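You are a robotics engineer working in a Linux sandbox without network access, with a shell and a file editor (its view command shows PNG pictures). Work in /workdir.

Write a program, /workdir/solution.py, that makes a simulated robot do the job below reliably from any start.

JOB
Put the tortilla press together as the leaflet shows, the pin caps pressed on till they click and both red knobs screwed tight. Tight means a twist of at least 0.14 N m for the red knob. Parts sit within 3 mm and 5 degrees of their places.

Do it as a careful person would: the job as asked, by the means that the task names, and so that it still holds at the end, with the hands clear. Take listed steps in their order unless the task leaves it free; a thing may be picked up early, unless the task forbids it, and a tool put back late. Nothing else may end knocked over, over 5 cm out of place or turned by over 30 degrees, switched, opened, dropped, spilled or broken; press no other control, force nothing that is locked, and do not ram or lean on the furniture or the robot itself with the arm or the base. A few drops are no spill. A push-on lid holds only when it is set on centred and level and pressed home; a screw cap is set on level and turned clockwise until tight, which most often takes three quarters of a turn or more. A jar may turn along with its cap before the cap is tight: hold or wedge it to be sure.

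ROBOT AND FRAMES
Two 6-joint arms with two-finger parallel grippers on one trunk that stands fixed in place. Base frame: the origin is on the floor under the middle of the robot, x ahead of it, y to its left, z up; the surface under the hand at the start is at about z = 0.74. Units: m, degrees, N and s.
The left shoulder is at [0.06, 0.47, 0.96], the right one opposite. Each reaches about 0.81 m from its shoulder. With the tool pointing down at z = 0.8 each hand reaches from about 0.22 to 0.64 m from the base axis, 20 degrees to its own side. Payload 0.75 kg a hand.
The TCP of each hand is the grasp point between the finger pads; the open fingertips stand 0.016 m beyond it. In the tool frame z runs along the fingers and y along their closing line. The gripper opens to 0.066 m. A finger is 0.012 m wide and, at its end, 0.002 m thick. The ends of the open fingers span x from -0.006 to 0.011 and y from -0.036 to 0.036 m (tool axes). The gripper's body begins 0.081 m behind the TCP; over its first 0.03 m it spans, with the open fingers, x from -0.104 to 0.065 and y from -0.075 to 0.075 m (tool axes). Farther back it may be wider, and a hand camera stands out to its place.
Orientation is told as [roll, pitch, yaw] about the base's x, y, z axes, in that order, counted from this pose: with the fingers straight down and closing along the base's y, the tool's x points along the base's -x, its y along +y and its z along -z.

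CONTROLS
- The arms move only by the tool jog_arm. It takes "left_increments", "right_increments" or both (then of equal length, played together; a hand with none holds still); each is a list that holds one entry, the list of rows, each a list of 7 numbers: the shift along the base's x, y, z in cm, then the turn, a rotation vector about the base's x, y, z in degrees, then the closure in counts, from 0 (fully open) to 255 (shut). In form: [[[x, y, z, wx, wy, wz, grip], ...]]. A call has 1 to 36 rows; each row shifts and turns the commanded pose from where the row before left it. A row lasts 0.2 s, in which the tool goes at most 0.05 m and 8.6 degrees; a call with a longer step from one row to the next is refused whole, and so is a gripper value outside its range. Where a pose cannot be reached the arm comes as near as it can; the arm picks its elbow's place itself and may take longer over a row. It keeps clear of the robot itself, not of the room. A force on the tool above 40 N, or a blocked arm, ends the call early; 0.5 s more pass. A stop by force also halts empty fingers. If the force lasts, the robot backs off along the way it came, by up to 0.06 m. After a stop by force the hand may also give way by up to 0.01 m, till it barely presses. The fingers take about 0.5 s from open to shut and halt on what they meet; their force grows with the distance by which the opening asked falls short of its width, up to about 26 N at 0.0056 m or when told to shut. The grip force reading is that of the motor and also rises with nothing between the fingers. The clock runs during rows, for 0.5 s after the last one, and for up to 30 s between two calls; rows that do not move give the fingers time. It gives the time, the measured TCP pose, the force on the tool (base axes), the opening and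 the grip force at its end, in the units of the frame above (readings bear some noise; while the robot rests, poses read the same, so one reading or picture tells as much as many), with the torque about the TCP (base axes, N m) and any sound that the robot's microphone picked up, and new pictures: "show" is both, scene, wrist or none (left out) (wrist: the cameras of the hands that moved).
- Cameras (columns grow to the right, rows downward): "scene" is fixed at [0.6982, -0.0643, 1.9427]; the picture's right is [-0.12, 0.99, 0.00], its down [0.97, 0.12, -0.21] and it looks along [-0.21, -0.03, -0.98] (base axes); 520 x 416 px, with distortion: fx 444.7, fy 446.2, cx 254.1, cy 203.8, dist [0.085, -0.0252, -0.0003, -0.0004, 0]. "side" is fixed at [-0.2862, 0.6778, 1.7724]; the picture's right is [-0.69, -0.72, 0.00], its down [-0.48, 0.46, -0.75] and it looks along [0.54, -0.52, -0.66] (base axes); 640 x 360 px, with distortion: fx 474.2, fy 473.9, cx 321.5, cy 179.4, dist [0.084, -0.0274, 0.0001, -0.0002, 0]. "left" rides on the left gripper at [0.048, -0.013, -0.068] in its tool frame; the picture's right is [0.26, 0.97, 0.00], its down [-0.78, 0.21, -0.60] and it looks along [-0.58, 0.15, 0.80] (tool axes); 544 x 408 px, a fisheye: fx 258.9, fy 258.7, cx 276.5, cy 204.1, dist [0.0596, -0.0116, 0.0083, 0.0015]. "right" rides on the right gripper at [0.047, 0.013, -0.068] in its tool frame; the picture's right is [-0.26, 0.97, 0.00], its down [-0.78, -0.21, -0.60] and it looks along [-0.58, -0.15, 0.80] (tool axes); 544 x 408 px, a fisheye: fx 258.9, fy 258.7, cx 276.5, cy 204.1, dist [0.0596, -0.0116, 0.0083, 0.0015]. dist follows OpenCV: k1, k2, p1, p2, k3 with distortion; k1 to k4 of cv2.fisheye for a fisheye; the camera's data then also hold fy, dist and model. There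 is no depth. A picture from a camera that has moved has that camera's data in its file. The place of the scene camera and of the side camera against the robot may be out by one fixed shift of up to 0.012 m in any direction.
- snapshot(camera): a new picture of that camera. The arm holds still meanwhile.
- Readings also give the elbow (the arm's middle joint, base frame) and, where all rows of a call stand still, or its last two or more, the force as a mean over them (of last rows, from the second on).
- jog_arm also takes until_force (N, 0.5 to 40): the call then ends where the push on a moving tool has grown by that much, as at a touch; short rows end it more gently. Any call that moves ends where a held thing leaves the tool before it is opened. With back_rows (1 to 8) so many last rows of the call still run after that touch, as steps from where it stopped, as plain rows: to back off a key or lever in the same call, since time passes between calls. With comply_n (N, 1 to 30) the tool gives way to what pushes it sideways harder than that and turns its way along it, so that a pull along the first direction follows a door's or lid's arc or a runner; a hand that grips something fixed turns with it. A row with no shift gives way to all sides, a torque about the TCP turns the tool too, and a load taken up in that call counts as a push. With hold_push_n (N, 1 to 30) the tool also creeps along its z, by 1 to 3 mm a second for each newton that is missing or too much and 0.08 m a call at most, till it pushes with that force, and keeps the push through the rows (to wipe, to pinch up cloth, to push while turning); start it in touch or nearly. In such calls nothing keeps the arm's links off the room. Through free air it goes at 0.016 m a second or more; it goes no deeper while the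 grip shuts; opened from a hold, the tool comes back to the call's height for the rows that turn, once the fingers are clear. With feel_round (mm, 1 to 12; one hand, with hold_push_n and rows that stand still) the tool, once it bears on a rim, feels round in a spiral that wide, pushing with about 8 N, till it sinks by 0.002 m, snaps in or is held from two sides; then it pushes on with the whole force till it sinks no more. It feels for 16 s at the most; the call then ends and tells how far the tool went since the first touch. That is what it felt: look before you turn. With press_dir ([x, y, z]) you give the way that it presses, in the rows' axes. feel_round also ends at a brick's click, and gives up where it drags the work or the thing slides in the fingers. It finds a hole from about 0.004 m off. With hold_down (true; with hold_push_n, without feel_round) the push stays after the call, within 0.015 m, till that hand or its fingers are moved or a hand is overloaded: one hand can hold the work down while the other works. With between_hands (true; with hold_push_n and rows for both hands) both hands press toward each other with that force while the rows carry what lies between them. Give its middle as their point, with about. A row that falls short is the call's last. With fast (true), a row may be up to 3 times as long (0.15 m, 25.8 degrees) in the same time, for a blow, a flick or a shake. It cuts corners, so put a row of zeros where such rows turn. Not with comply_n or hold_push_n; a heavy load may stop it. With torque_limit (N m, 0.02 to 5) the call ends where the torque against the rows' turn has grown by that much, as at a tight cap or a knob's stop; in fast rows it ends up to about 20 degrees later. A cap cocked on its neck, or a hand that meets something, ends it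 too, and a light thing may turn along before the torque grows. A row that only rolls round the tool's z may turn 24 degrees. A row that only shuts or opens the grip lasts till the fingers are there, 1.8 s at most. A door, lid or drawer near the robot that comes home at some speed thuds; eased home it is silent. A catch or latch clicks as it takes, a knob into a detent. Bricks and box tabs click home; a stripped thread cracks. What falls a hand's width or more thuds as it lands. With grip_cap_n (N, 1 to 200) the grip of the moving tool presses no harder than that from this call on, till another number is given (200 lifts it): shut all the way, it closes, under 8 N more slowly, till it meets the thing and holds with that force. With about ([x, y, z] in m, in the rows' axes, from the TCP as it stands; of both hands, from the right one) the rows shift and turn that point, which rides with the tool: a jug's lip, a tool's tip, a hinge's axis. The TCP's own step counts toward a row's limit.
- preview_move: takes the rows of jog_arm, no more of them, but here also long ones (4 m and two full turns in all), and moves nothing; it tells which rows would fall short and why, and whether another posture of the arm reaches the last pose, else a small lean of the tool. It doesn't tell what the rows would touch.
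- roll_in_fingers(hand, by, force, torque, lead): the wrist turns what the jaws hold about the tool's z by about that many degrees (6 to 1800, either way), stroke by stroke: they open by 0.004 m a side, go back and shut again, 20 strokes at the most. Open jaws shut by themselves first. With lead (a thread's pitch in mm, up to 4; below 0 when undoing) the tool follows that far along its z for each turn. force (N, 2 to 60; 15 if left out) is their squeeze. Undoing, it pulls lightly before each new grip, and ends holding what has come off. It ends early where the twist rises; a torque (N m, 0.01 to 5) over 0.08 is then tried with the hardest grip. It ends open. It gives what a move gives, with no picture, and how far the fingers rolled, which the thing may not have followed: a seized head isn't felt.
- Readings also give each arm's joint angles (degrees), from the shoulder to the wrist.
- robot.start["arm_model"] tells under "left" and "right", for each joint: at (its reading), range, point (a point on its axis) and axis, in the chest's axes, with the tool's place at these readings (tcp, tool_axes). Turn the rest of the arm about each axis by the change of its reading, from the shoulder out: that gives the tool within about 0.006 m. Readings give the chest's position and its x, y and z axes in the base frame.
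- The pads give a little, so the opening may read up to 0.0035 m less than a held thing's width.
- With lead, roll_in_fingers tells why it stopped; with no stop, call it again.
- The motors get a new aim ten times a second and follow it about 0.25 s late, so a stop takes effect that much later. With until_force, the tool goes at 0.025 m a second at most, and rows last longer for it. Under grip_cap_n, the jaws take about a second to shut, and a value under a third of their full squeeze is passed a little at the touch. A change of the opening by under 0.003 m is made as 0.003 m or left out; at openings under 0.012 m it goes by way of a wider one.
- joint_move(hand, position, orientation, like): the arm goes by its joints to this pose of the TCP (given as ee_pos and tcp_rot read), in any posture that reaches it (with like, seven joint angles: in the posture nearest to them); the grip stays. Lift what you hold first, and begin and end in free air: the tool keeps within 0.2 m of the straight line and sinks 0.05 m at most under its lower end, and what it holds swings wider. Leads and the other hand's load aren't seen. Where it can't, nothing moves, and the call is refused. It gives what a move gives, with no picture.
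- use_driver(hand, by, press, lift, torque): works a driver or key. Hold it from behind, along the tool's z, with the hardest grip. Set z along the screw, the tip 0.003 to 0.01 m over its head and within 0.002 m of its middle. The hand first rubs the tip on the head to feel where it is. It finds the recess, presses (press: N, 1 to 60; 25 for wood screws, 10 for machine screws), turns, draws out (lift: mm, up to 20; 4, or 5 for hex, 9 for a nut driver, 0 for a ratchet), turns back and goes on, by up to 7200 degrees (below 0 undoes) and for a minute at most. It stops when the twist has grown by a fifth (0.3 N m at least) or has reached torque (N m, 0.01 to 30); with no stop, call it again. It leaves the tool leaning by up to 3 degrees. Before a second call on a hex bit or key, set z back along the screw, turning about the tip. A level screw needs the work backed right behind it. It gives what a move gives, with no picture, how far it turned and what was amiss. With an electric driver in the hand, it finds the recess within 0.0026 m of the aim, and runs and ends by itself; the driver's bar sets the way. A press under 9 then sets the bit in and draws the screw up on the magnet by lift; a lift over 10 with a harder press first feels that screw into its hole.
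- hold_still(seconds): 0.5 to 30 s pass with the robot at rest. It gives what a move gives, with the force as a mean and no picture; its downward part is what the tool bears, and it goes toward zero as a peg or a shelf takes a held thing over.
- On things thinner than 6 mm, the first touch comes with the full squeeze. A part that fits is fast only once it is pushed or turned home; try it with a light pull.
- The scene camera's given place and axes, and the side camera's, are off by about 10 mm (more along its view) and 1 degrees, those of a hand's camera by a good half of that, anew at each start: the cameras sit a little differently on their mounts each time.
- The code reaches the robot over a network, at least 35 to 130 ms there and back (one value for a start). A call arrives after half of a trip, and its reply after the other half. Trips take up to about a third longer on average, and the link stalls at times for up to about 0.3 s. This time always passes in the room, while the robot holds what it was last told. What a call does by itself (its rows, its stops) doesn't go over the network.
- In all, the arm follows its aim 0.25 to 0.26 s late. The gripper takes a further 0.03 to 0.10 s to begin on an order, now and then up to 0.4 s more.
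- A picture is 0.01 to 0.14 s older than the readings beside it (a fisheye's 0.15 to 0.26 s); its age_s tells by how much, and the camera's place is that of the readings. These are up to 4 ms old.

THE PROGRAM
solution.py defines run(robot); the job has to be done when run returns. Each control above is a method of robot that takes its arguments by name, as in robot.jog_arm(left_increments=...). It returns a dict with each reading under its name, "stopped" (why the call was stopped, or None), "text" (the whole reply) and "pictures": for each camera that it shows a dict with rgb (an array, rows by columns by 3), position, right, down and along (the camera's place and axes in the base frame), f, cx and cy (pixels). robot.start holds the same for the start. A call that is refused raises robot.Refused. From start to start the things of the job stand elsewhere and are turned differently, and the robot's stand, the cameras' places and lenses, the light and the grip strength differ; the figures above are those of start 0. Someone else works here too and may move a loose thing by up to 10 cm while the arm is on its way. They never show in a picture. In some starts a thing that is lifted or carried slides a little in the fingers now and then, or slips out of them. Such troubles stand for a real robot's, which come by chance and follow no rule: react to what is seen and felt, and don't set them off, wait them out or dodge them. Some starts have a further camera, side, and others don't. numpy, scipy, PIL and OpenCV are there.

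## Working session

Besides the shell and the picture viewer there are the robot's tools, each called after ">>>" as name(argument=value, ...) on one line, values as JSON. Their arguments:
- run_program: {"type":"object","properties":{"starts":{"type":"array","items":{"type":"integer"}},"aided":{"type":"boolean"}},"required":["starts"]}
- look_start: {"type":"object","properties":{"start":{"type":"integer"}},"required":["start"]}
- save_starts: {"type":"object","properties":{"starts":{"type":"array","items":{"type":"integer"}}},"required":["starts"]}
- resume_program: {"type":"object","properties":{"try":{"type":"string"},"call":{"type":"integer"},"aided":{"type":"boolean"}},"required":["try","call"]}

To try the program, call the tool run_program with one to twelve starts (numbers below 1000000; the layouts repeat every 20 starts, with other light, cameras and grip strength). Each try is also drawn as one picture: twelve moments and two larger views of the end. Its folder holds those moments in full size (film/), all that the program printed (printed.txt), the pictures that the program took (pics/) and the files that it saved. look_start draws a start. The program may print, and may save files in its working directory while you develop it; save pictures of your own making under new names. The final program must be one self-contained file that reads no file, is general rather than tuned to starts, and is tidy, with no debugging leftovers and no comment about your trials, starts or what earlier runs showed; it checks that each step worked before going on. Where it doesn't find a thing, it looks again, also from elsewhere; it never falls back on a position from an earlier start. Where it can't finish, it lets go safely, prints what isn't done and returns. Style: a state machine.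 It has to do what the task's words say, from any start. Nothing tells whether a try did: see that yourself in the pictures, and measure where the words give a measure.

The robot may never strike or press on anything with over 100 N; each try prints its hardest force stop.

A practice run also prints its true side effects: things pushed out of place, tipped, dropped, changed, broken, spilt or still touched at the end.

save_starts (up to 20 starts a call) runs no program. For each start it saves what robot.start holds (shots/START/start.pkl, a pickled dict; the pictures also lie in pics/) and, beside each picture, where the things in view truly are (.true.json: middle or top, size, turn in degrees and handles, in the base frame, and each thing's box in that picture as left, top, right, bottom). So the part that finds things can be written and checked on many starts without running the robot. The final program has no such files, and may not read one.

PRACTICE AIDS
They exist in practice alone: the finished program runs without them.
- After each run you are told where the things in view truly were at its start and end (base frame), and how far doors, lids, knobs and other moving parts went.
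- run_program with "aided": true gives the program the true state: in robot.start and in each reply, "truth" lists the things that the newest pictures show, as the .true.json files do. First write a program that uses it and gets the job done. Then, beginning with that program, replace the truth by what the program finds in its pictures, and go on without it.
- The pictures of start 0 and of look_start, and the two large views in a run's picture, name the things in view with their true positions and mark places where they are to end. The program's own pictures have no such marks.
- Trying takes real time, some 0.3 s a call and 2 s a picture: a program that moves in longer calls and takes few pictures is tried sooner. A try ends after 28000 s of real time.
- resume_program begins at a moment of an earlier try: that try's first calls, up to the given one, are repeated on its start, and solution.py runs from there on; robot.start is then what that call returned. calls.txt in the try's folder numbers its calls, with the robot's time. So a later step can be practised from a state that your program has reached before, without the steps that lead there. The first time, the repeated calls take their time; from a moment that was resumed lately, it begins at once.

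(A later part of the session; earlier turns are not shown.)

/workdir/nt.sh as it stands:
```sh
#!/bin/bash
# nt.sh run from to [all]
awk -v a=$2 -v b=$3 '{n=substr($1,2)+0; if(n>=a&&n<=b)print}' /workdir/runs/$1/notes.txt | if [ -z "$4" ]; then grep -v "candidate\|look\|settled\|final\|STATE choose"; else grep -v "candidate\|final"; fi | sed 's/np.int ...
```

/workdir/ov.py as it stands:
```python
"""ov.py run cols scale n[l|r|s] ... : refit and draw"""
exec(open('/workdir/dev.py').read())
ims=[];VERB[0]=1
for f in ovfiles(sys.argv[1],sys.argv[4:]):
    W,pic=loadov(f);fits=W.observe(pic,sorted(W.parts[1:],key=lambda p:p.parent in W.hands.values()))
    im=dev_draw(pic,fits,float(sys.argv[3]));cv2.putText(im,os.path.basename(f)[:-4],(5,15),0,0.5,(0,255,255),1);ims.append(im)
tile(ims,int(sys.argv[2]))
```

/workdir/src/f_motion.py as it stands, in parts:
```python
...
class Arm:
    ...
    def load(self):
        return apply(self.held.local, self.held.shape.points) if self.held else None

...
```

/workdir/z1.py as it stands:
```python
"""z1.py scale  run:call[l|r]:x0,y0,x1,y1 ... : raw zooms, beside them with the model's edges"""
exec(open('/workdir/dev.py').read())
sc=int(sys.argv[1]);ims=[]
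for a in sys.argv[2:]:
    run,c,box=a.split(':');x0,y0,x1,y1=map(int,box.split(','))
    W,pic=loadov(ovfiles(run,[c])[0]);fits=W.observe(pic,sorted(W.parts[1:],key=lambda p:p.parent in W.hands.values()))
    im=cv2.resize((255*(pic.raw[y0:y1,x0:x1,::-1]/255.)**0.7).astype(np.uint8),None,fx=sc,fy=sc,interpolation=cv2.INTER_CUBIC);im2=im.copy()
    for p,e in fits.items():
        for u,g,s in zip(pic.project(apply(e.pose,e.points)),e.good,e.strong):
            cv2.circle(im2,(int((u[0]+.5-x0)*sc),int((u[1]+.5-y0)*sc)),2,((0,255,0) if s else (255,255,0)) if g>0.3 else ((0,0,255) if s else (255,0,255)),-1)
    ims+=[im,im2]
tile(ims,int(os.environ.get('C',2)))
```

View /workdir/v/a.png

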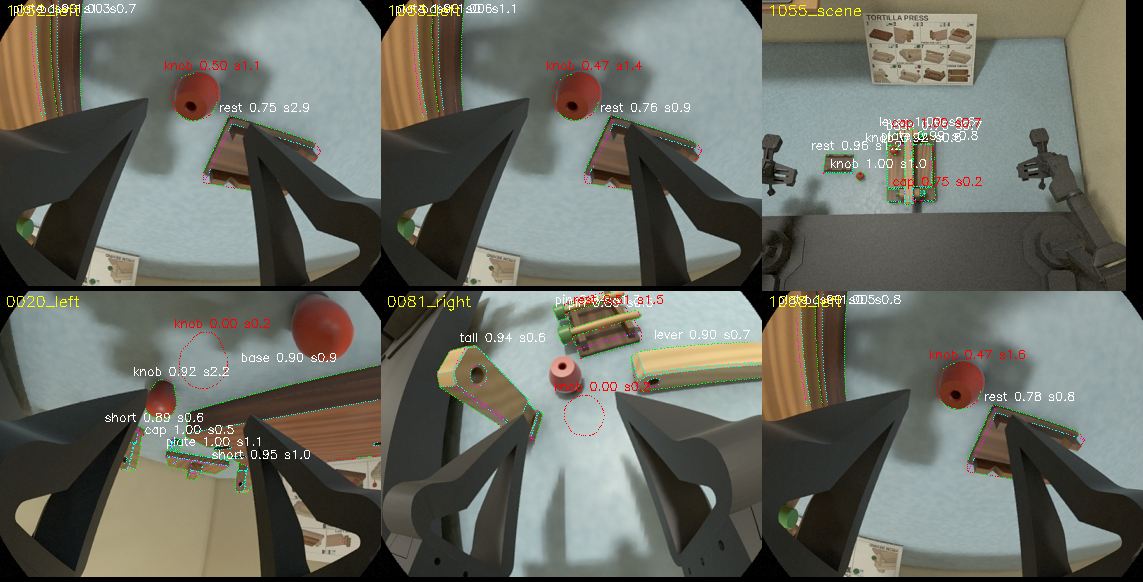

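```bash
cd /workdir; export OMP_NUM_THREADS=1; cat t32.py | head -20; python3 t32.py 025 | cut -c1-200
```

```text
import re,sys,glob,numpy as np
for run in sys.argv[1:]:
  for d in sorted(glob.glob('/workdir/runs/%s*'%run)):
    rows=[];last=None
    for l in open(d+'/notes.txt'):
        m=re.match(r'\[(\d+) \d+\] press (\S+) (.*)',l)
        if m:
            v=[np.array(x.split(),float) for x in re.findall(r'\[([^\]]*)\]',m[3])]
            if m[2]=='1.5' :rows.append([int(m[1]),[]])
            rows[-1][1].append((float(m[2]),v[0][1]-v[3][1],v[2][0]-v[5][0],v[2][2]-v[5][2],v[2][2],v[1][0]))
    for n,r in rows:
        k=int(np.argmax([x[0] for x in r]));r=r[:k+1]
        print(d[-7:].strip('_'),n,'max %.0f'%r[-1][0],'gap',' '.join('%.0f'%x[1] for x in r),'| dx %.1f dz %.1f z %.1f'%r[0][2:5],'| 7.5: dx %.1f dz %.1f'%r[min(4,k)][2:4])
start41 371 max 11 gap 10 10 9 6 2 2 1 | dx 0.0 dz -0.1 z 1.1 | 7.5: dx -1.9 dz -2.3
start41 579 max 17 gap 10 9 9 8 5 2 2 2 2 2 | dx 0.4 dz -2.7 z 2.4 | 7.5: dx 1.6 dz -4.4
start42 486 max 8 gap 9 9 9 9 9 | dx 0.3 dz -0.6 z 1.5 | 7.5: dx 0.2 dz -1.1
start42 510 max 8 gap 10 10 9 9 10 | dx 0.6 dz 0.1 z 2.2 | 7.5: dx 0.4 dz -0.6
start42 527 max 13 gap 8 4 2 2 2 2 1 1 | dx 0.4 dz -2.2 z 1.0 | 7.5: dx 0.1 dz -3.3
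start42 816 max 4 gap 12 12 12 | dx -2.8 dz 1.5 z 3.4 | 7.5: dx -3.5 dz 0.9
start42 840 max 15 gap 10 4 2 2 2 2 2 2 0 | dx -0.3 dz 0.9 z 3.1 | 7.5: dx -0.2 dz 0.4
start43 493 max 13 gap 7 2 2 2 2 2 2 0 | dx -0.2 dz 1.2 z 1.1 | 7.5: dx -1.3 dz -0.4
start43 680 max 13 gap 9 8 8 2 2 2 2 1 | dx 0.9 dz -1.0 z 1.2 | 7.5: dx 0.3 dz -3.4
start46 498 max 21 gap 9 9 8 2 3 3 3 2 2 2 2 2 | dx -0.7 dz 0.7 z 2.1 | 7.5: dx -1.2 dz -2.6
start47 463 max 13 gap 10 7 6 2 2 2 2 1 | dx 0.0 dz -0.1 z 1.0 | 7.5: dx -0.3 dz -1.9
start47 630 max 13 gap 8 6 1 2 2 2 2 1 | dx 0.4 dz -1.2 z 1.0 | 7.5: dx 0.8 dz -1.8
start50 520 max 13 gap 8 5 4 2 2 2 2 0 | dx 0.0 dz 0.0 z 0.7 | 7.5: dx -0.5 dz -1.2
start50 788 max 4 gap 10 10 10 | dx 0.8 dz 0.4 z 1.6 | 7.5: dx 0.2 dz -0.1
start50 805 max 8 gap 9 9 9 9 9 | dx -0.6 dz -1.3 z 1.5 | 7.5: dx -0.5 dz -1.0
start50 826 max 4 gap 12 11 10 | dx -1.5 dz -1.2 z 1.5 | 7.5: dx -1.2 dz -1.0
start50 842 max 4 gap 12 12 12 | dx -0.2 dz 1.3 z 2.9 | 7.5: dx -0.5 dz 0.9
start50 861 max 17 gap 10 10 4 2 2 2 2 2 2 0 | dx -0.7 dz -0.6 z -0.2 | 7.5: dx 0.2 dz 0.3
start54 402 max 13 gap 9 9 9 8 5 2 1 -1 | dx 0.9 dz 0.6 z 1.5 | 7.5: dx 0.2 dz -1.4
start54 571 max 4 gap 12 12 12 | dx -1.5 dz 1.4 z 3.8 | 7.5: dx -1.5 dz 1.4
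start54 591 max 4 gap 12 12 12 | dx -1.2 dz 2.6 z 5.2 | 7.5: dx -1.0 dz 2.0
start54 609 max 15 gap 5 2 2 2 1 1 1 0 -2 | dx -0.1 dz -2.9 z 1.1 | 7.5: dx 0.0 dz -2.5
start55 437 max 13 gap 6 3 2 2 2 2 2 0 | dx -0.4 dz -0.4 z 0.8 | 7.5: dx -0.4 dz -0.9
start55 627 max 15 gap 9 9 5 2 2 2 2 2 1 | dx 0.6 dz -1.8 z 1.8 | 7.5: dx 0.6 dz -3.4
start57 433 max 13 gap 8 8 4 1 1 1 -1 -3 | dx 0.4 dz -0.8 z 1.7 | 7.5: dx -0.9 dz -1.3
start57 614 max 15 gap 5 4 2 -1 0 -0 -1 -2 -3 | dx 0.3 dz -0.3 z 0.6 | 7.5: dx 0.5 dz -0.3
start58 403 max 4 gap 11 10 10 | dx 0.1 dz 0.6 z 1.9 | 7.5: dx 0.3 dz 0.5
start58 418 max 4 gap 12 12 12 | dx -1.0 dz 1.4 z 3.2 | 7.5: dx -1.1 dz 1.5
start58 432 max 15 gap 6 2 2 2 2 2 2 2 0 | dx 0.1 dz -1.5 z 0.7 | 7.5: dx 0.3 dz -1.1
start58 594 max 8 gap 10 10 9 9 9 | dx 0.4 dz 0.2 z 2.1 | 7.5: dx 0.2 dz -1.0
start58 619 max 4 gap 12 12 12 | dx -0.3 dz 1.8 z 3.8 | 7.5: dx -0.1 dz 2.0
start58 633 max 15 gap 9 9 9 9 2 2 2 1 1 | dx 0.1 dz -1.2 z 1.2 | 7.5: dx 0.7 dz -1.6
```

```bash
cd /workdir; export OMP_NUM_THREADS=1; W=200 ./nt.sh 025_start42 18 84 | cut -c1-170 | grep -v STATE; ls runs/025_start42/ov | awk -F_ '$1>18 && $1<84' | tr '\n' ' '; python3 ov.py 025_start42 4 0.55 19l 40 42 50 53 57 63 65 72 75 77 81; sed -n 1,75p src/g_plan.py
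```

```text
[18 45] base at [0.505 -0.122] -96.04857411805688
[18 45] drag options base 12 11 178
[18 45] drag 16.2 base right [0.118 0. 0.026] [0.375 -0.015] ['knob', 'knob']
[18 45] carry knob cost 18.4 direct 2000.1 ((1), (0)) [([0.245, -0.183]), ([0.494, 0.463])]
[18 45] carry knob cost 8.4 direct 2000.1 ((0), (5)) [([0.554, 0.554])]
[20 55] TROUBLE <run_path>.Trouble: the knob isn't where it was ['run', 'take', 'pick_up', 'grab', 'reach_for', 'sight']
[22 61] missing ['knob']
[38 92] base at [0.505 -0.122] -96.02377112587499
[38 92] drag options base 12 11 186
[38 92] drag 14.4 base right [0.118 0. 0.026] [0.385 -0. ] ['knob', 'knob']
[38 92] carry knob cost 18.7 direct 2000.3 ((1), (4)) [([0.363, 0.151])]
[38 92] carry knob cost 7.9 direct 2000.8 ((0), (6)) [([0.45 , 0.526])]
[48 109] gripped knob 32.0 force 29.8
[52 121] align knob 0 21.5 [0.042 -0.391 -18.904 -3.114 0.993 -0.287] []
[54 123] align knob 1 1.8 [-1.27 0.474 -0.697 -0.007 0.142 0.304] []
[61 134] base at [0.506 -0.122] -96.05160847918444
[61 134] drag options base 12 11 195
[61 134] drag 11.1 base right [0.118 0. 0.026] [0.375 -0. ] ['knob']
[61 134] carry knob cost 19.0 direct 2000.4 ((1), (10)) [([0.346, 0.155])]
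[68 148] gripped knob 32.3 force 29.8
[73 170] align knob 0 23.6 [0.263 0.591 -18.737 7.881 0.765 -0.491] []
[75 173] align knob 1 4.1 [0.559 0.433 1.397 2.229 0.865 0.08 ] []
[81 180] TROUBLE <run_path>.Trouble: the knob isn't where it was ['run', 'take', 'put_down', 'stand', 'sight']
[83 187] missing ['knob']
0020_left.pkl 0022_scene.pkl 0038_scene.pkl 0040_left.pkl 0042_left.pkl 0052_left.pkl 0054_left.pkl 0059_left.pkl 0061_scene.pkl 0063_right.pkl 0065_right.pkl 0073_right.pkl 0075_right.pkl 0081_right.pkl 0083_scene.pkl # ---------------------------------------------------------------- planning

NEVER = 1000.0
PLATE_MIDDLE = np.array([0.008, 0, 0.015])
LOOSE = ("plate", "lever", "tall", "short", "pin", "knob", "cap")


class Grasp:
    """A way to hold a part: the tool's pose in the part's frame. Only some are fit for mounting the part."""

    def __init__(self, point, closing, lean, width, cost, mounts=True, tilt=0):
        z = turn(closing, lean) @ -Z
        R = turn(X, tilt) @ np.c_[np.cross(closing, z), closing, z]
        self.point, self.width, self.cost, self.mounts = np.array(point) / 1000, width / 1000, cost, mounts
        self.tool = frame(self.point - R @ CONTACT, R)


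def both_ways(*values):
    return sorted({*values, *(-v for v in values)})


def upright_grasps(*heights):
    """The last ones are for an upright that has fallen over, and keep the fingertips off the table."""
    holds = ((X, 30, 0), (Y, 20, 3))
    return [Grasp((0, 0, height), closing, lean, width, cost + 1.5 * k + (lean / 30) ** 2, abs(lean) < 50)
            for closing, width, cost in holds for k, height in enumerate(heights) for lean in both_ways(0, 15, 25, 35, 45, 55, 65)
            ] + [Grasp(Z * heights[0] + 4 * np.sign(lean) * np.cross(closing, Z), closing, lean, width, 6, False)
                 for closing, width, _ in holds for lean in both_ways(45, 55, 65)]


def bar_grasps(point):
    return [Grasp(point, Y * s, lean, 30, (lean / 22) ** 2) for s in (1, -1) for lean in both_ways(0, 10, 20, 30, 40)]


def drag_grasps(places, height):
    """Along a bar that stays on the table; the hand may also tilt across it, to reach farther."""
    return [Grasp((x, 0, height), Y * s, lean, 31 + abs(tilt) / 7, (lean / 25) ** 2 + abs(tilt) / 4, False, tilt)
            for x in places for s in (1, -1) for lean in both_ways(0, 20, 40) for tilt in both_ways(0, 10, 20)]


def axial_grasps(point, toward):
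    """For parts that are pushed home along their x axis: the hand leans that way."""
    return [Grasp(point, Y * s, -toward * lean * s, 22, ((lean - 32) / 12) ** 2 if lean > 22 else 1, lean > 22)
            for s in (1, -1) for lean in (-45, -20, 0, 15, 26, 32, 39, 48)]


GRASPS = {
    "tall": upright_grasps(62, 88), "short": upright_grasps(57),
    "plate": bar_grasps((7, 0, 30)), "lever": bar_grasps((1, 0, 14)),
    "pin": axial_grasps((-2, 0, 0), 1),
    "cap": axial_grasps((3, 0, 0), -1) + [Grasp((-3, 0, 0), Y * s, -lean * s, 22, 3, False) for s in (1, -1) for lean in (45, 55)],
    "knob": [Grasp((-2, 0, 22), Y, 0, 34, 0)] + [Grasp((lean / 40, 0, 22 + abs(lean) / 14), Y, lean, 34, (lean / 30) ** 2, False)
                                                 for lean in both_ways(18, 35, 43, 48, 51, 54)],
}
DRAG_GRASPS = {
    "base": [Grasp((x, 0, 26), Y * s, lean, 40, (lean / 15) ** 2) for x in (118, -118) for s in (1, -1) for lean in both_ways(0, 15, 25)],
    "plate": drag_grasps((-45, 9, 65), 34),
    "lever": drag_grasps((-110, -60, 0, 60, 100), 17),
}
DRAG_FORCES = {"base": 6.0, "plate": 3.5, "lever": 0.5}
ALIKE = {kind: np.array([frame(R=turn(axis, 360 * k / count)) for k in range(count)]) for kind, axis, count in (
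    ("tall", Z, 2), ("short", Z, 2), ("plate", Z, 1), ("lever", Z, 1), ("pin", X, 24), ("cap", X, 8), ("knob", Z, 30))}


def backed(T, distance):
    """Tool poses drawn back, half along the fingers and half upward."""
    T = np.array(T)
    T[..., :3, 3] += unit(Z - T[..., :3, 2]) * distance
    return T


def lifted(T, height):
    T = np.array(T)
    T[..., 2, 3] += height
    return T
```

View /workdir/v/a.png

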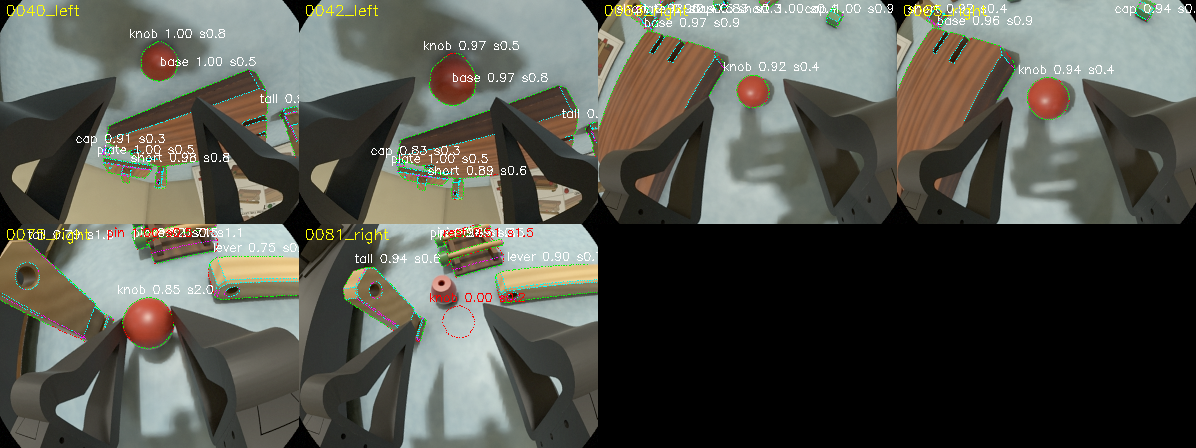

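```bash
cd /workdir; export OMP_NUM_THREADS=1; cat > t39.py <<'E'
import pickle,sys,numpy as np
np.set_printoptions(precision=3,suppress=True,linewidth=200)
run,a,b,side=sys.argv[1],int(sys.argv[2]),int(sys.argv[3]),sys.argv[4]
f=open('/workdir/runs/%s/log.pkl'%run,'rb')
while True:
    try:name,k,e,extra,n=pickle.load(f)
    except Exception:break
    if a<=n<=b and name=='jog_arm':print(n,'%.0f'%e['time'],len(k.get(side+'_increments',[[]])[0]),np.array(e[side+'_ee_pos']),np.array(e[side+'_tcp_rot']),'F',np.array(e[side+'_force']),'open %.1f'%(e[side+'_opening']*1000),e[side+'_gripper_force'],e.get('heard',''))
E
python3 t39.py 025_start42 66 81 right; grep -n "^RESTS" -A12 src/e_search.py; grep -n "^KNOB_PROFILE" -A3 src/b_shapes.py; sed -n 76,150p src/g_plan.py; python3 z1.py 3 025_start42:81:200,60,360,220 025_start42:75:190,100,350,260 025_start42:73:190,100,350,260 025_start42:1052:200,70,360,230 2>&1 | tail -3
```

```text
66 145 1 [ 0.333 -0.194  0.786] [  1.8  46.7 125.6] F [ 0.2 -0.2 -2.9] open 52.0 0.1 
67 147 4 [ 0.338 -0.202  0.767] [  1.4  46.6 125.3] F [-0.2  1.7  1.4] open 52.0 0.1 
68 148 3 [ 0.338 -0.203  0.766] [  1.5  47.  125.3] F [-1.5 -1.7  1.2] open 32.3 29.8 
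69 149 4 [ 0.338 -0.203  0.794] [  1.9  47.  125.6] F [ 2.   4.  -4.5] open 32.3 29.8 
70 158 36 [ 0.311 -0.163  0.945] [ 6.8 11.3 46.6] F [-1.3  0.2 -2.5] open 32.3 29.9 
71 165 36 [0.366 0.141 0.98 ] [  2.5  47.7 -88.1] F [-4.8 -7.4 -0.3] open 32.3 29.7 
72 170 18 [0.344 0.144 0.8  ] [  1.6  48.1 -89.9] F [ 1.1 -0.9  0.9] open 32.3 29.5 
73 170 1 [0.343 0.144 0.8  ] [  1.6  48.1 -89.9] F [0.9 0.7 1.2] open 32.3 30.4 
74 172 3 [0.344 0.143 0.779] [  0.5  55.1 -91.6] F [0.6 1.4 2.3] open 32.3 29.8 
75 173 1 [0.344 0.143 0.778] [  0.4  55.  -91.7] F [0.2 0.5 0. ] open 32.3 30.1 
76 174 1 [0.345 0.143 0.779] [ -0.6  57.1 -92.4] F [0.1 0.7 1. ] open 32.3 30.1 
77 175 4 [0.349 0.144 0.777] [ -2.4  57.8 -95. ] F [-4.6 -9.7 13.3] open 32.3 30.2 
78 176 3 [0.348 0.144 0.777] [ -2.3  57.8 -94.9] F [ 4.   5.7 -5.6] open 32.3 30.2 
79 177 3 [0.348 0.143 0.777] [ -3.2  57.6 -96. ] F [ 0.6  2.3 -4. ] open 50.3 0.1 
80 179 7 [0.347 0.118 0.819] [ -3.7  57.5 -96.5] F [ 3.7  5.3 -5.2] open 50.3 0.0 
81 180 1 [0.347 0.118 0.819] [ -3.7  57.5 -96.5] F [ 2.3  5.9 -4.3] open 50.3 0.0 
7:RESTS = {kind: [np.eye(4)] for kind in SHAPES}
8:RESTS["cap"] = [lying(11, X, 0), lying(9, Y, 90), lying(9, Y, -90)]
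9:RESTS["pin"] = [lying(10.6, Y, 3.8)]
10:RESTS["knob"] += [lying(14, Y, 105)]
11-for name in ("tall", "short"):
12-    RESTS[name] += [lying(10, X, 90), lying(15, Y, 90)]
13-PIN_PLACES = [frame((-0.046, y, 0.021)) for y in (0.028, -0.028)]
14-TABLE_AREA = (0.18, 0.9, -0.62, 0.6)
15-TABLE_TOP = Shape([(block((x, y, -1), (x + 195, y + 230, 0)), OTHER)
16-                   for x in range(160, 930, 195) for y in range(-630, 700, 230)])
17-
18-
19-class View:
20-    """What speaks for and against a part of each colour at each pixel, leaving out what is explained already."""
21-
22-    def __init__(self, world, picture):
185:KNOB_PROFILE = [(0, 10), (19.8, 16.7), (29.8, 15.4), (36, 10.3)]
186-SHAPES = {
187-    "leaflet": Shape([(prism([(-97, 0), (55, 265), (97, 0)], -210, 210, 1), PAPER)], "paper", step=4, skin=200),
188-    "base": base_shape(),


def strain(chain, q):
    """How awkward postures are."""
    margin = chain.margin(q)
    return np.where(margin < -4, NEVER, (np.maximum(20 - margin, 0) / 10) ** 2 + 4 * np.maximum(-margin, 0))


def crowding(gap, least=0.001):
    return np.where(gap < least, NEVER, np.maximum(0.012 - gap, 0) * 200)


class Station:
    """Where a part is taken or put: `ways` holds, for each variant, the part's poses from its rest to free air.
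    `costs` tells for each side, grasp and variant how well it suits. The heavy plate may load a shoulder with
    `most_moment` at the most."""

    def __init__(self, world, kind, ways, extra=0.0, cost=0.0, sides=SIDES, most_moment=np.inf):
        self.world, self.kind, self.ways, self.cost, self.checked = world, kind, ways, cost, False
        tools = ways[None] @ np.array([g.tool for g in GRASPS[kind]])[:, None, None]
        tools = np.concatenate([backed(tools[:, :, :1], 0.05), tools], 2)
        level = np.abs(tools[:, :, 1, 2, 1]) < 0.3
        self.costs, self.q = np.full((2,) + level.shape, NEVER), np.zeros((2,) + tools.shape[:3] + (6,))
        for k, side in enumerate(SIDES):
            if side in sides:
                chain = world.chains[side]
                self.q[k, level] = chain.solve(tools[level])
                smooth = np.abs(np.diff(self.q[k], axis=2)).max((2, 3)) < 1.0
                cost = strain(chain, self.q[k]).max(2) + extra + 10 * np.abs(tools[:, :, 1, 2, 1])
                if kind == "plate":
                    moment = chain.moment(self.q[k, :, :, 1], np.array([[apply(inv(g.tool), PLATE_MIDDLE)] for g in GRASPS[kind]]))
                    cost += np.where(moment > most_moment, NEVER, 5 * np.maximum(moment - 15, 0))
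                self.costs[k] = np.where(level & smooth, cost, NEVER)

    @classmethod
    def resting(cls, world, kind, T, skews=(0,), **options):
        """A free-standing part. With skews, it may also be taken askew, and may turn as the fingers shut."""
        middle = apply(T, SHAPES[kind].bound[:3])
        poses = np.vstack([turned(T, Z, skew, middle) @ ALIKE[kind] for skew in skews])
        extra = np.repeat(np.abs(skews) * 0.3, len(ALIKE[kind]))
        return cls(world, kind, np.stack([poses, lifted(poses, 0.03)], 1), extra, **options)

    def check(self, ignore):
        """Add what the surroundings cost."""
        for k, side in enumerate(SIDES):
            obstacles = Obstacles(self.world, side, ignore, other_arm=False)
            for g, grasp in enumerate(GRASPS[self.kind]):
                live = self.costs[k, g] < NEVER
                if live.any():
                    q = self.q[k, g, live]
                    gap = obstacles.of_arm(q.reshape(-1, 6), grasp.width + 0.016).reshape(len(q), -1)
                    self.costs[k, g, live] += crowding(gap.min(1))
        self.checked = True
        return self

    def mounting(self):
        """What it costs each side and grasp to mount the part here."""
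        return self.costs.min(2) + [g.cost if g.mounts else NEVER for g in GRASPS[self.kind]]


class Carry:
    """One trip of a part in a hand: how it is taken, and to which poses it is brought."""

    def __init__(self, part, side, grasp, taken, way, mounts, cost):
        self.part, self.side, self.grasp, self.taken = part, side, grasp, taken
        self.way, self.mounts, self.cost = way, mounts, cost


class Drag:
    """A part's slide over the table through some poses, with the loose parts that are in the way."""

    def __init__(self, part, side, grasp, poses, blockers, cost):
        self.part, self.side, self.grasp, self.poses, self.blockers, self.cost = part, side, grasp, poses, blockers, cost
```

View /workdir/v/a.png

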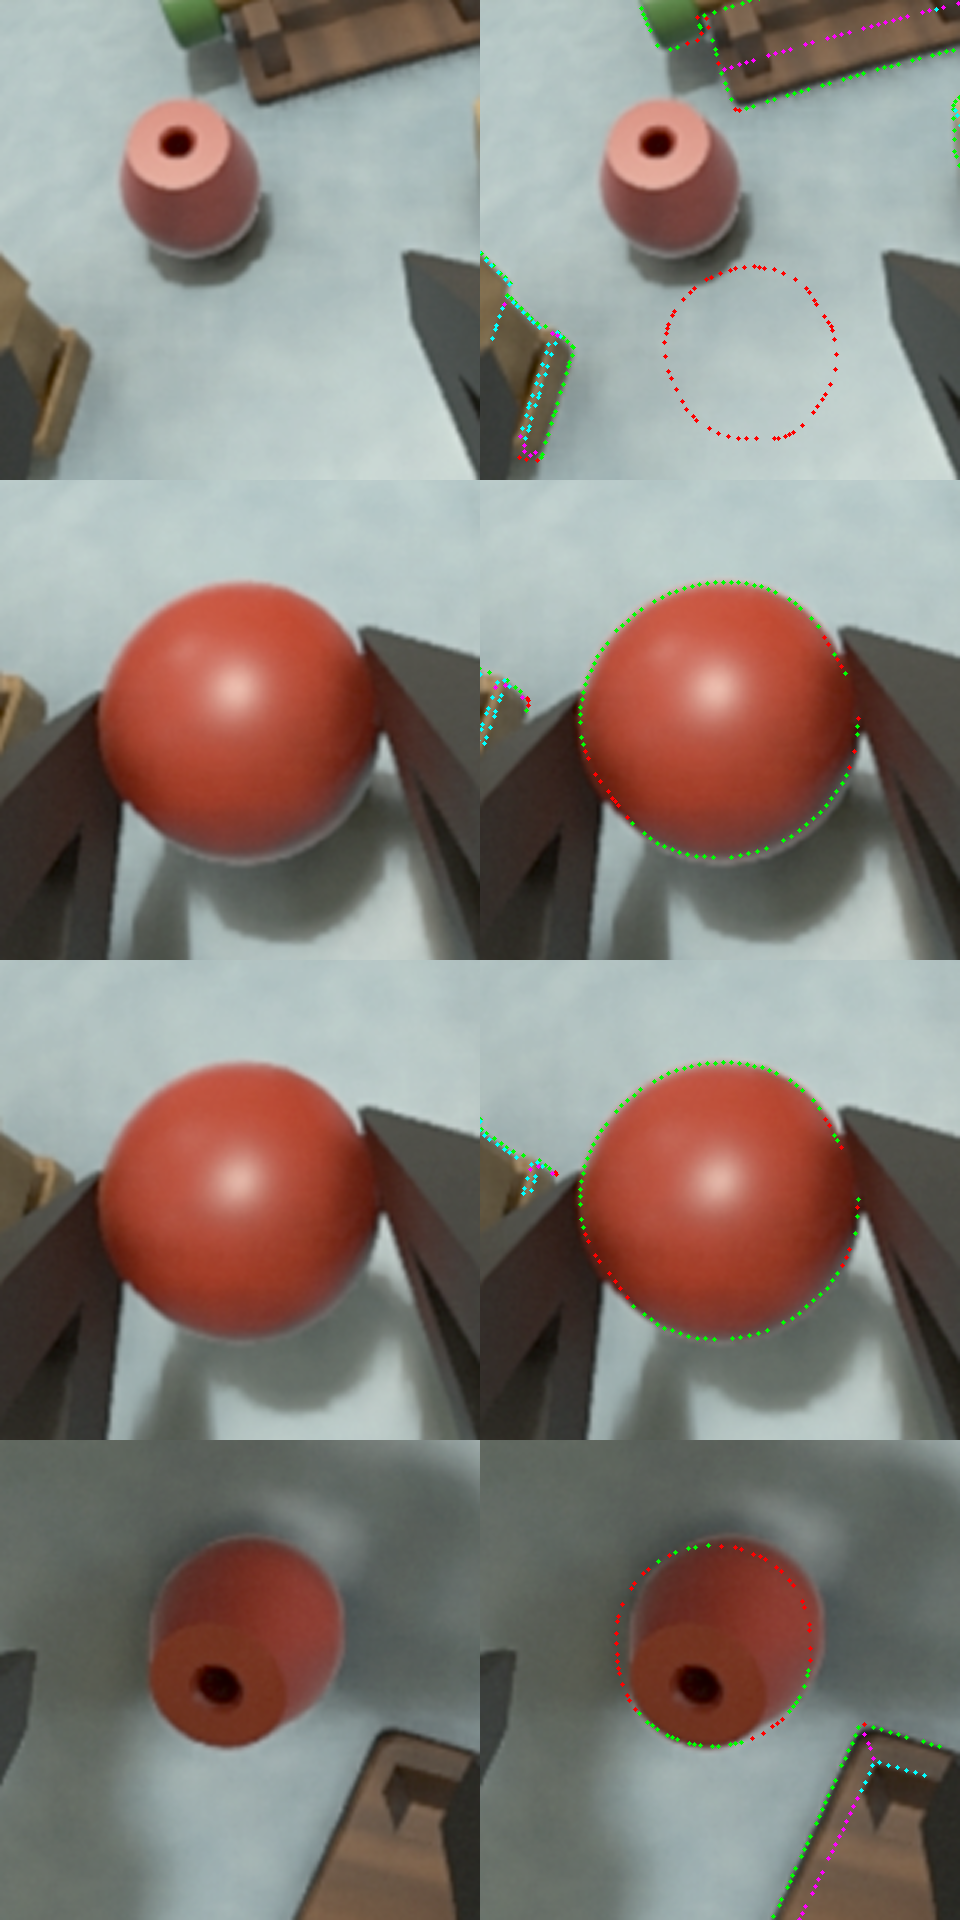

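```bash
cd /workdir; sed -n 135,224p src/e_search.py; grep -l "slipped\|left the tool" runs/0{19,20,21,22,23,24,25}*/notes.txt; grep -n "def mark_contrast" -A22 src/c_vision.py; grep -n "class Replay" -A16 dev.py
```

```text
    def candidate(self, kind, area=TABLE_AREA, fallen=False, rests=None):
        below = [p for p in self.world.parts if fallen and p.known and p.kind in ("base", "plate")]
        T, score, purity, seen = search(self.views, SHAPES[kind], rests or RESTS[kind][:None if fallen else 1], area,
                                        lambda xy: self.floor(xy, below), self.world.rng)
        note("candidate", kind, None if T is None else T[:3, 3], "%.4f %.2f %.2f" % (score, purity, seen))  #D
        return (T, score) if purity > (0.4 if kind in ("cap", "knob") else 0.6) and seen > 0.45 else (None, 0.0)

    def judge(self, part, T):
        """How well the part's edges, and its holes and studs, would agree with all the pictures at the pose T."""
        world, total = self.world, np.zeros(2)
        turning = float(np.clip(0.5 / part.shape.bound[3], 3, 10))
        world.put(part, None, T, sigmas((3, 3, 0.4), (0.3, 0.3, 0.01 if part.kind == "knob" else turning)))
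        for picture in self.each_picture():
            edges = world.measure(picture, part)
            if edges:
                total += edges.score, mark_contrast(picture, part.shape, edges.pose, world.scene_from(picture.camera, [part]))
        part.known = False
        return total

    def enter(self, guesses):
        """Enter the best of these guesses (part, pose, whether at its ordinary rest), turned the likeliest way."""
        options = []
        for part, T, ordinary in guesses:
            middle = apply(T, part.shape.bound[:3] * (part.kind != "plate"))
            turns = self.TURNS.get(part.kind, (0,)) if ordinary else (0, 180)
            options += [(part, turned(T, Z, a, middle), 1.25 if ordinary else 1.0) for a in turns]
        part, T, _ = max(options, key=lambda option: self.judge(*option[:2]) @ (1, 40) * option[2])
        self.judge(part, T)
        part.known, part.certainty = True, 0.0
        self.refine([part])
        for view in self.views:
            view.explain(part.shape, part.pose())
        return part

    def refine(self, parts):
        for picture in self.each_picture():
            self.world.observe(picture, parts, trust=True)

    def calibrate(self, base):
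        """Learn the offsets of the arms and cameras from the base. A false first fit would mislead the later ones,
        so each picture of a camera goes first once, and the order that explains the most edges counts."""
        world = self.world
        for camera in ("scene", *SIDES):
            own, start, results = [p for p in self.pictures if p.camera == camera], world.save(), []
            for first in range(len(own)):
                world.restore(start)
                fits = []
                for picture in own[first:] + own[:first]:
                    world.set_state(picture.state)
                    fits += world.observe(picture, [base], trust=True).values()
                results.append((sum(edges.score for edges in fits if edges.taken), world.save()))
            note("calibrate", camera, [round(r[0]) for r in results])  #D
            world.restore(max(results, key=lambda result: result[0])[1])
        world.set_state(self.now)

    def find(self, kinds, area=TABLE_AREA, fallen=False):
        """Find as many of the missing parts of these look-alike kinds as the pictures show."""
        while True:
            missing = list({p.kind: p for p in self.world.parts if p.kind in kinds and not p.known}.values())
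            found = [(p, *self.candidate(p.kind, area, fallen)) for p in missing]
            part, T, _ = max(found, key=lambda c: c[2], default=[None] * 3)
            if T is None:
                return
            guesses = [(p, T, True) for p in missing]
            if fallen and len(RESTS[part.kind]) > 1:
                x, y, _ = apply(T, part.shape.bound[:3])
                spot = x - 0.03, x + 0.03, y - 0.03, y + 0.03
                nearby = [(p, self.candidate(p.kind, spot, True, [rest])[0], k == 0) for p in missing for k, rest in enumerate(RESTS[p.kind])]
                guesses = [guess for guess in nearby if guess[1] is not None] or guesses
            self.enter(guesses)

    def find_pins_on_rest(self):
        rest = self.world.of_kind("rest")[0]
        for pin in self.world.of_kind("pin"):
            if rest.known and not pin.known:
                places = [rest.pose() @ frame(R=turn(Z, a)) @ place for a in (0, 180) for place in PIN_PLACES]
                for view in self.views:
                    view.maps = {GREEN: view.votes(GREEN), WOOD: np.zeros_like(view.known)}
                spots = np.array([(*T[:3, 3], math.radians(heading(T[:3, 0]))) for T in places])
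                score, judged, _ = evidence(self.views, pin.shape, np.eye(4), spots)
                if score.max() > 1e-4 and score.max() > 0.3 * judged[np.argmax(score)]:
                    self.enter([(pin, places[np.argmax(score)], True)])

    def find_all(self, area=TABLE_AREA, fallen=False):
        for kinds in ("leaflet", "base", "plate", "lever", "rest", "knob", "pin", "tall short", "knob", "cap"):
            if kinds == "pin":
                self.find_pins_on_rest()
            self.find(kinds.split(), area, fallen)


runs/022_start16/notes.txt
runs/023_start4/notes.txt
runs/024_start14/notes.txt
runs/025_start46/notes.txt
250:def mark_contrast(picture, shape, C, scene):
251-    """How clearly the shape's holes look dark and its studs grey, summed over those in view."""
252-    total = 0.0
253-    marks = [(centre, normal, 2.8, 9.0, True) for centre, normal, _, _ in shape.holes]
254-    marks += [(np.append(v.mean(0)[:2], v[:, 2].min() + 0.002) * 1000, Z, 1.0, 8.0, False)
255-              for v, colour in zip(shape.pieces, shape.colours) if colour == OTHER]
256-    for centre, normal, inner, outer, hole in marks:
257-        ring = unit(lathe([(0, 1)], int(np.argmax(np.abs(normal))), sides=8))
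258-        points = apply(C, (centre + np.vstack([ring * inner, ring * outer])) / 1000)
259-        far, uv = norm(points, axis=1), picture.project(points)
260-        facing = -unit(points[0]) @ C[:3, :3] @ normal
261-        pixels = picture.focal[0] * (0.007 * facing if hole else 0.004) / far[0]
262-        if pixels > 2 and picture.shows(uv).all() and (cast_all(scene, unit(points))[0] > far - 0.003).all():
263-            rgb = sample(picture.rgb, uv[None])[0] + 10
264-            value = rgb.max(1) if hole else rgb[:, 0] / rgb[:, 2]
265-            total += min(pixels / 5, 1) * (1 - value[:8].mean() / np.median(value[8:]))
266-    return total
267-
268-
53:class Replay:
54-    """a robot that gives back the logged replies"""
55-    class Refused(Exception):pass
56-    def __init__(s,run):
57-        s.d='/workdir/runs/%s/pics/'%run;s.L=calls(run);s.k=0;F=sorted(f[:-4] for f in os.listdir(s.d) if f.endswith('.png'))
58-        s.q={c:[f for f in F if f.endswith('_'+c)] for c in('scene','side','left','right')}
59-        s.start=dict(s.L[0][2],pictures={c:s.pic(c) for c in s.q if s.q[c] and s.q[c][0].startswith('000')})
60-    def pic(s,c):
61-        f=s.d+s.q[c].pop(0);return dict(json.load(open(f+'.json')),rgb=cv2.imread(f+'.png')[:,:,::-1].copy())
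62-    def __getattr__(s,name):
63-        def f(**k):
64-            s.k+=1;n,kk,e,x,i=s.L[s.k];assert n==name,(n,name,s.k)
65-            cams=[kk['camera']] if n=='snapshot' else [c for c in SIDES if c+'_increments' in kk] if kk.get('show') else []
66-            return dict(e,pictures={c:s.pic(c) for c in cams})
67-        return f
68-def errs(W,s):
69-    o=[];TT=truth(s)
```

```bash
cd /workdir; for r in 022_start16 023_start4 024_start14; do echo $r; grep "slipped\|left the tool" runs/$r/notes.txt | cut -c1-220 | head -3; done; for r in runs/025_start*; do echo $r; grep "TROUBLE" $r/notes.txt | head -4 | cut -c1-200 | sed 's/<run_path>.Trouble//'; done; grep -n "^def search" -A32 src/e_search.py; grep -n "^def lying" -A4 src/e_search.py; sed -n 82,112p src/b_shapes.py
```

```text
022_start16
[617 968] STOPPED stopped in row 1 (right hand): the held thing left the tool; the commanded pose is now the measured one
[617 968] TEXT ['stopped in row 1 (right hand): the held thing left the tool; the commanded pose is now the measured one']
<run_path>.Trouble: stopped in row 1 (right hand): the held thing left the tool; the commanded pose is now the measured one
023_start4
[495 802] STOPPED stopped in row 1 (left hand): the held thing left the tool; the commanded pose is now the measured one
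[495 802] TEXT ['stopped in row 1 (left hand): the held thing left the tool; the commanded pose is now the measured one']
[495 802] TROUBLE <run_path>.Trouble: stopped in row 1 (left hand): the held thing left the tool; the commanded pose is now the measured one ['run', 'take', 'bring', 'travel', 'follow', 'play']
024_start14
[256 469] STOPPED stopped in row 4 (right hand): the held thing left the tool; the commanded pose is now the measured one
[256 469] TEXT ['stopped in row 4 (right hand): the held thing left the tool; the commanded pose is now the measured one']
[256 469] TROUBLE <run_path>.Trouble: stopped in row 4 (right hand): the held thing left the tool; the commanded pose is now the measured one ['run', 'take', 'bring', 'travel', 'follow', 'play']
runs/025_start41
[550 915] TROUBLE : the cap lies the other way round ['run', 'take', 'pick_up', 'grab', 'reach_for', 'target']
runs/025_start42
[20 55] TROUBLE : the knob isn't where it was ['run', 'take', 'pick_up', 'grab', 'reach_for', 'sight']
[81 180] TROUBLE : the knob isn't where it was ['run', 'take', 'put_down', 'stand', 'sight']
[664 1066] TROUBLE : the lever doesn't go between its uprights ['run', 'fit', 'fit_bar', 'pass_gate']
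[781 1253] TROUBLE : the cap lies the other way round ['run', 'take', 'pick_up', 'grab', 'reach_for', 'target']
runs/025_start43
[456 724] TROUBLE : no clear way for the left hand ['run', 'take_stock', 'park', 'park', 'travel']
runs/025_start46
[20 52] TROUBLE : the base isn't where it was ['run', 'drag', 'slide', 'reach_for', 'sight']
[511 835] TROUBLE : stopped in row 4 (left hand): the force on the tool passed its limit at 40 N (the readings are from after the stop) (hand on the other arm); the commanded pose is
[519 853] TROUBLE : stopped in row 4 (right hand): the force on the tool passed its limit at 52 N (the readings are from after the stop); the commanded pose is now the measured one [
[520 857] TROUBLE : stopped in row 14 (right hand): the held thing left the tool; the commanded pose is now the measured one ['run', 'recover', 'free_hand', 'put_down', 'bring', 'tra
runs/025_start47
[603 976] TROUBLE : the cap lies the other way round ['run', 'take', 'pick_up', 'grab', 'reach_for', 'target']
runs/025_start50
runs/025_start54
[258 431] TROUBLE : can't make out the base ['run', 'fit', 'fit_bar', 'line_up', 'align']
runs/025_start55
runs/025_start57
runs/025_start58
[232 363] TROUBLE : the plate isn't where it was ['run', 'take', 'pick_up', 'grab', 'reach_for', 'sight']
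74:def search(views, shape, rests, area, floor, rng):
75-    """The pose of a shape at rest within (x0, x1, y0, y1) that explains the most: (pose, score, purity, views)."""
76-    for view in views:
77-        view.maps = {c: view.votes(c) for c in set(shape.colours) - {OTHER}}
78-    size = min(max(shape.bound[3] / 8, 0.005), 0.015)
79-    grid = np.stack(np.meshgrid(np.arange(*area[:2], size), np.arange(*area[2:], size)), -1)
80-    best, colour = (None, 0.0, 0.0, 0.0), shape.colours[0]
81-    for rest in rests:
82-        middle = apply(rest, np.median(shape.skin[shape.skin_colour == colour], 0))
83-        rest = shifted(rest, -middle * (1, 1, 0))
84-        seeds = np.dstack([grid, floor(grid) + middle[2]])
85-        votes = sum(sample(v.maps[colour], v.picture.project(apply(inv(v.eye), seeds))) for v in views)
86-        seeds = seeds[votes > min(0.6, 0.4 * votes.max() + 0.1)] - Z * middle[2]
87-        if not len(seeds):
88-            continue
89-        turns = int(np.clip(9000 / len(seeds), 3, 24))
90-        spots = np.c_[np.repeat(seeds, turns, 0), spread(turns * len(seeds)) * 2 * math.pi][rng.permutation(turns * len(seeds))[:12000]]
91-        spots = spots[np.argsort(-evidence(views, shape, rest, spots, 24)[0])[:60]]
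92-        spots = np.vstack([spots + (0, 0, 0, k * math.pi / 2) for k in range(4)])
93-        for scale in (1.0, 0.6, 0.35, 0.2, 0.0):
94-            score, judged, covered = evidence(views, shape, rest, spots)
95-            top = np.argsort(-score)[:16]
96-            if scale:
97-                noise = rng.normal(size=(240, 4)) * (size, size, 0, min(0.5, 2 * size / shape.bound[3])) * scale
98-                spots = np.vstack([spots[top], np.repeat(spots[top], 15, 0) + noise])
99-        k = top[0]
100-        if score[k] > best[1]:
101-            best = (frame(spots[k, :3], spin(2, spots[k, 3])) @ rest, score[k], score[k] / judged[k], judged[k] / covered[k])
102-    return best
103-
104-
105-class Finder:
106-    """Finds parts in a set of pictures and enters them in the world."""
3:def lying(height, axis, degrees):
4-    return frame((0, 0, height / 1000), turn(axis, degrees))
5-
6-
7-RESTS = {kind: [np.eye(4)] for kind in SHAPES}
        solid = len(E)
        for centre, normal, radius, colour in holes:
            ring = unit(lathe([(0, 1)], int(np.argmax(np.abs(normal))), sides=round(6.28e-3 * radius / self.step)))
            same = np.tile(np.r_[normal, normal, colour], (len(ring), 1))
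            E = np.vstack([E, np.c_[(centre + ring * radius) / 1000, np.cross(normal, ring), same]])
        self.P, self.T, self.A, self.B = E[:, :3], E[:, 3:6], E[:, 6:9], E[:, 9:12]
        self.colour, self.rank = E[:, 12].astype(int), spread(len(E))
        self.mark = (np.arange(len(E)) >= solid) | (self.colour == OTHER)
        self.smooth = (np.sum(self.A * self.B, 1) > 0.8) & (np.arange(len(E)) < solid)

    def sample_skin(self, hulls, count):
        faces = np.vstack([h.points[h.simplices] for h in hulls])
        normals = np.vstack([h.equations[:, :3] for h in hulls])
        colours = np.concatenate([[c] * len(h.simplices) for h, c in zip(hulls, self.colours)])
        area = norm(np.cross(faces[:, 1] - faces[:, 0], faces[:, 2] - faces[:, 0]), axis=1) / 2
        rng = np.random.default_rng(0)
        pick = rng.choice(len(area), 20 * count, p=area / area.sum())
        points = np.einsum("ij,ijk->ik", rng.dirichlet(np.ones(3), len(pick)), faces[pick])
        outer = ~self.inside(points + 1e-4 * normals[pick])
        points, pick = points[outer], pick[outer]
        both, chosen, gap = np.c_[points, normals[pick] * 0.15 * self.bound[3]], [], np.inf
        for _ in range(count):
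            chosen.append(np.argmax(gap))
            gap = np.minimum(gap, norm(both - both[chosen[-1]], axis=1))
        owner = np.argmin(norm(both[:, None] - both[chosen], axis=2), 1)
        share = np.bincount(owner, minlength=count) * area.sum() / len(outer)
        self.skin, self.skin_colour = points[chosen], colours[pick[chosen]]
        self.skin_area = normals[pick[chosen]] * share[:, None]

    def inside(self, points):
        return np.any([(points @ p[:, :3].T + p[:, 3]).max(1) < 0 for p in self.planes], 0)
```

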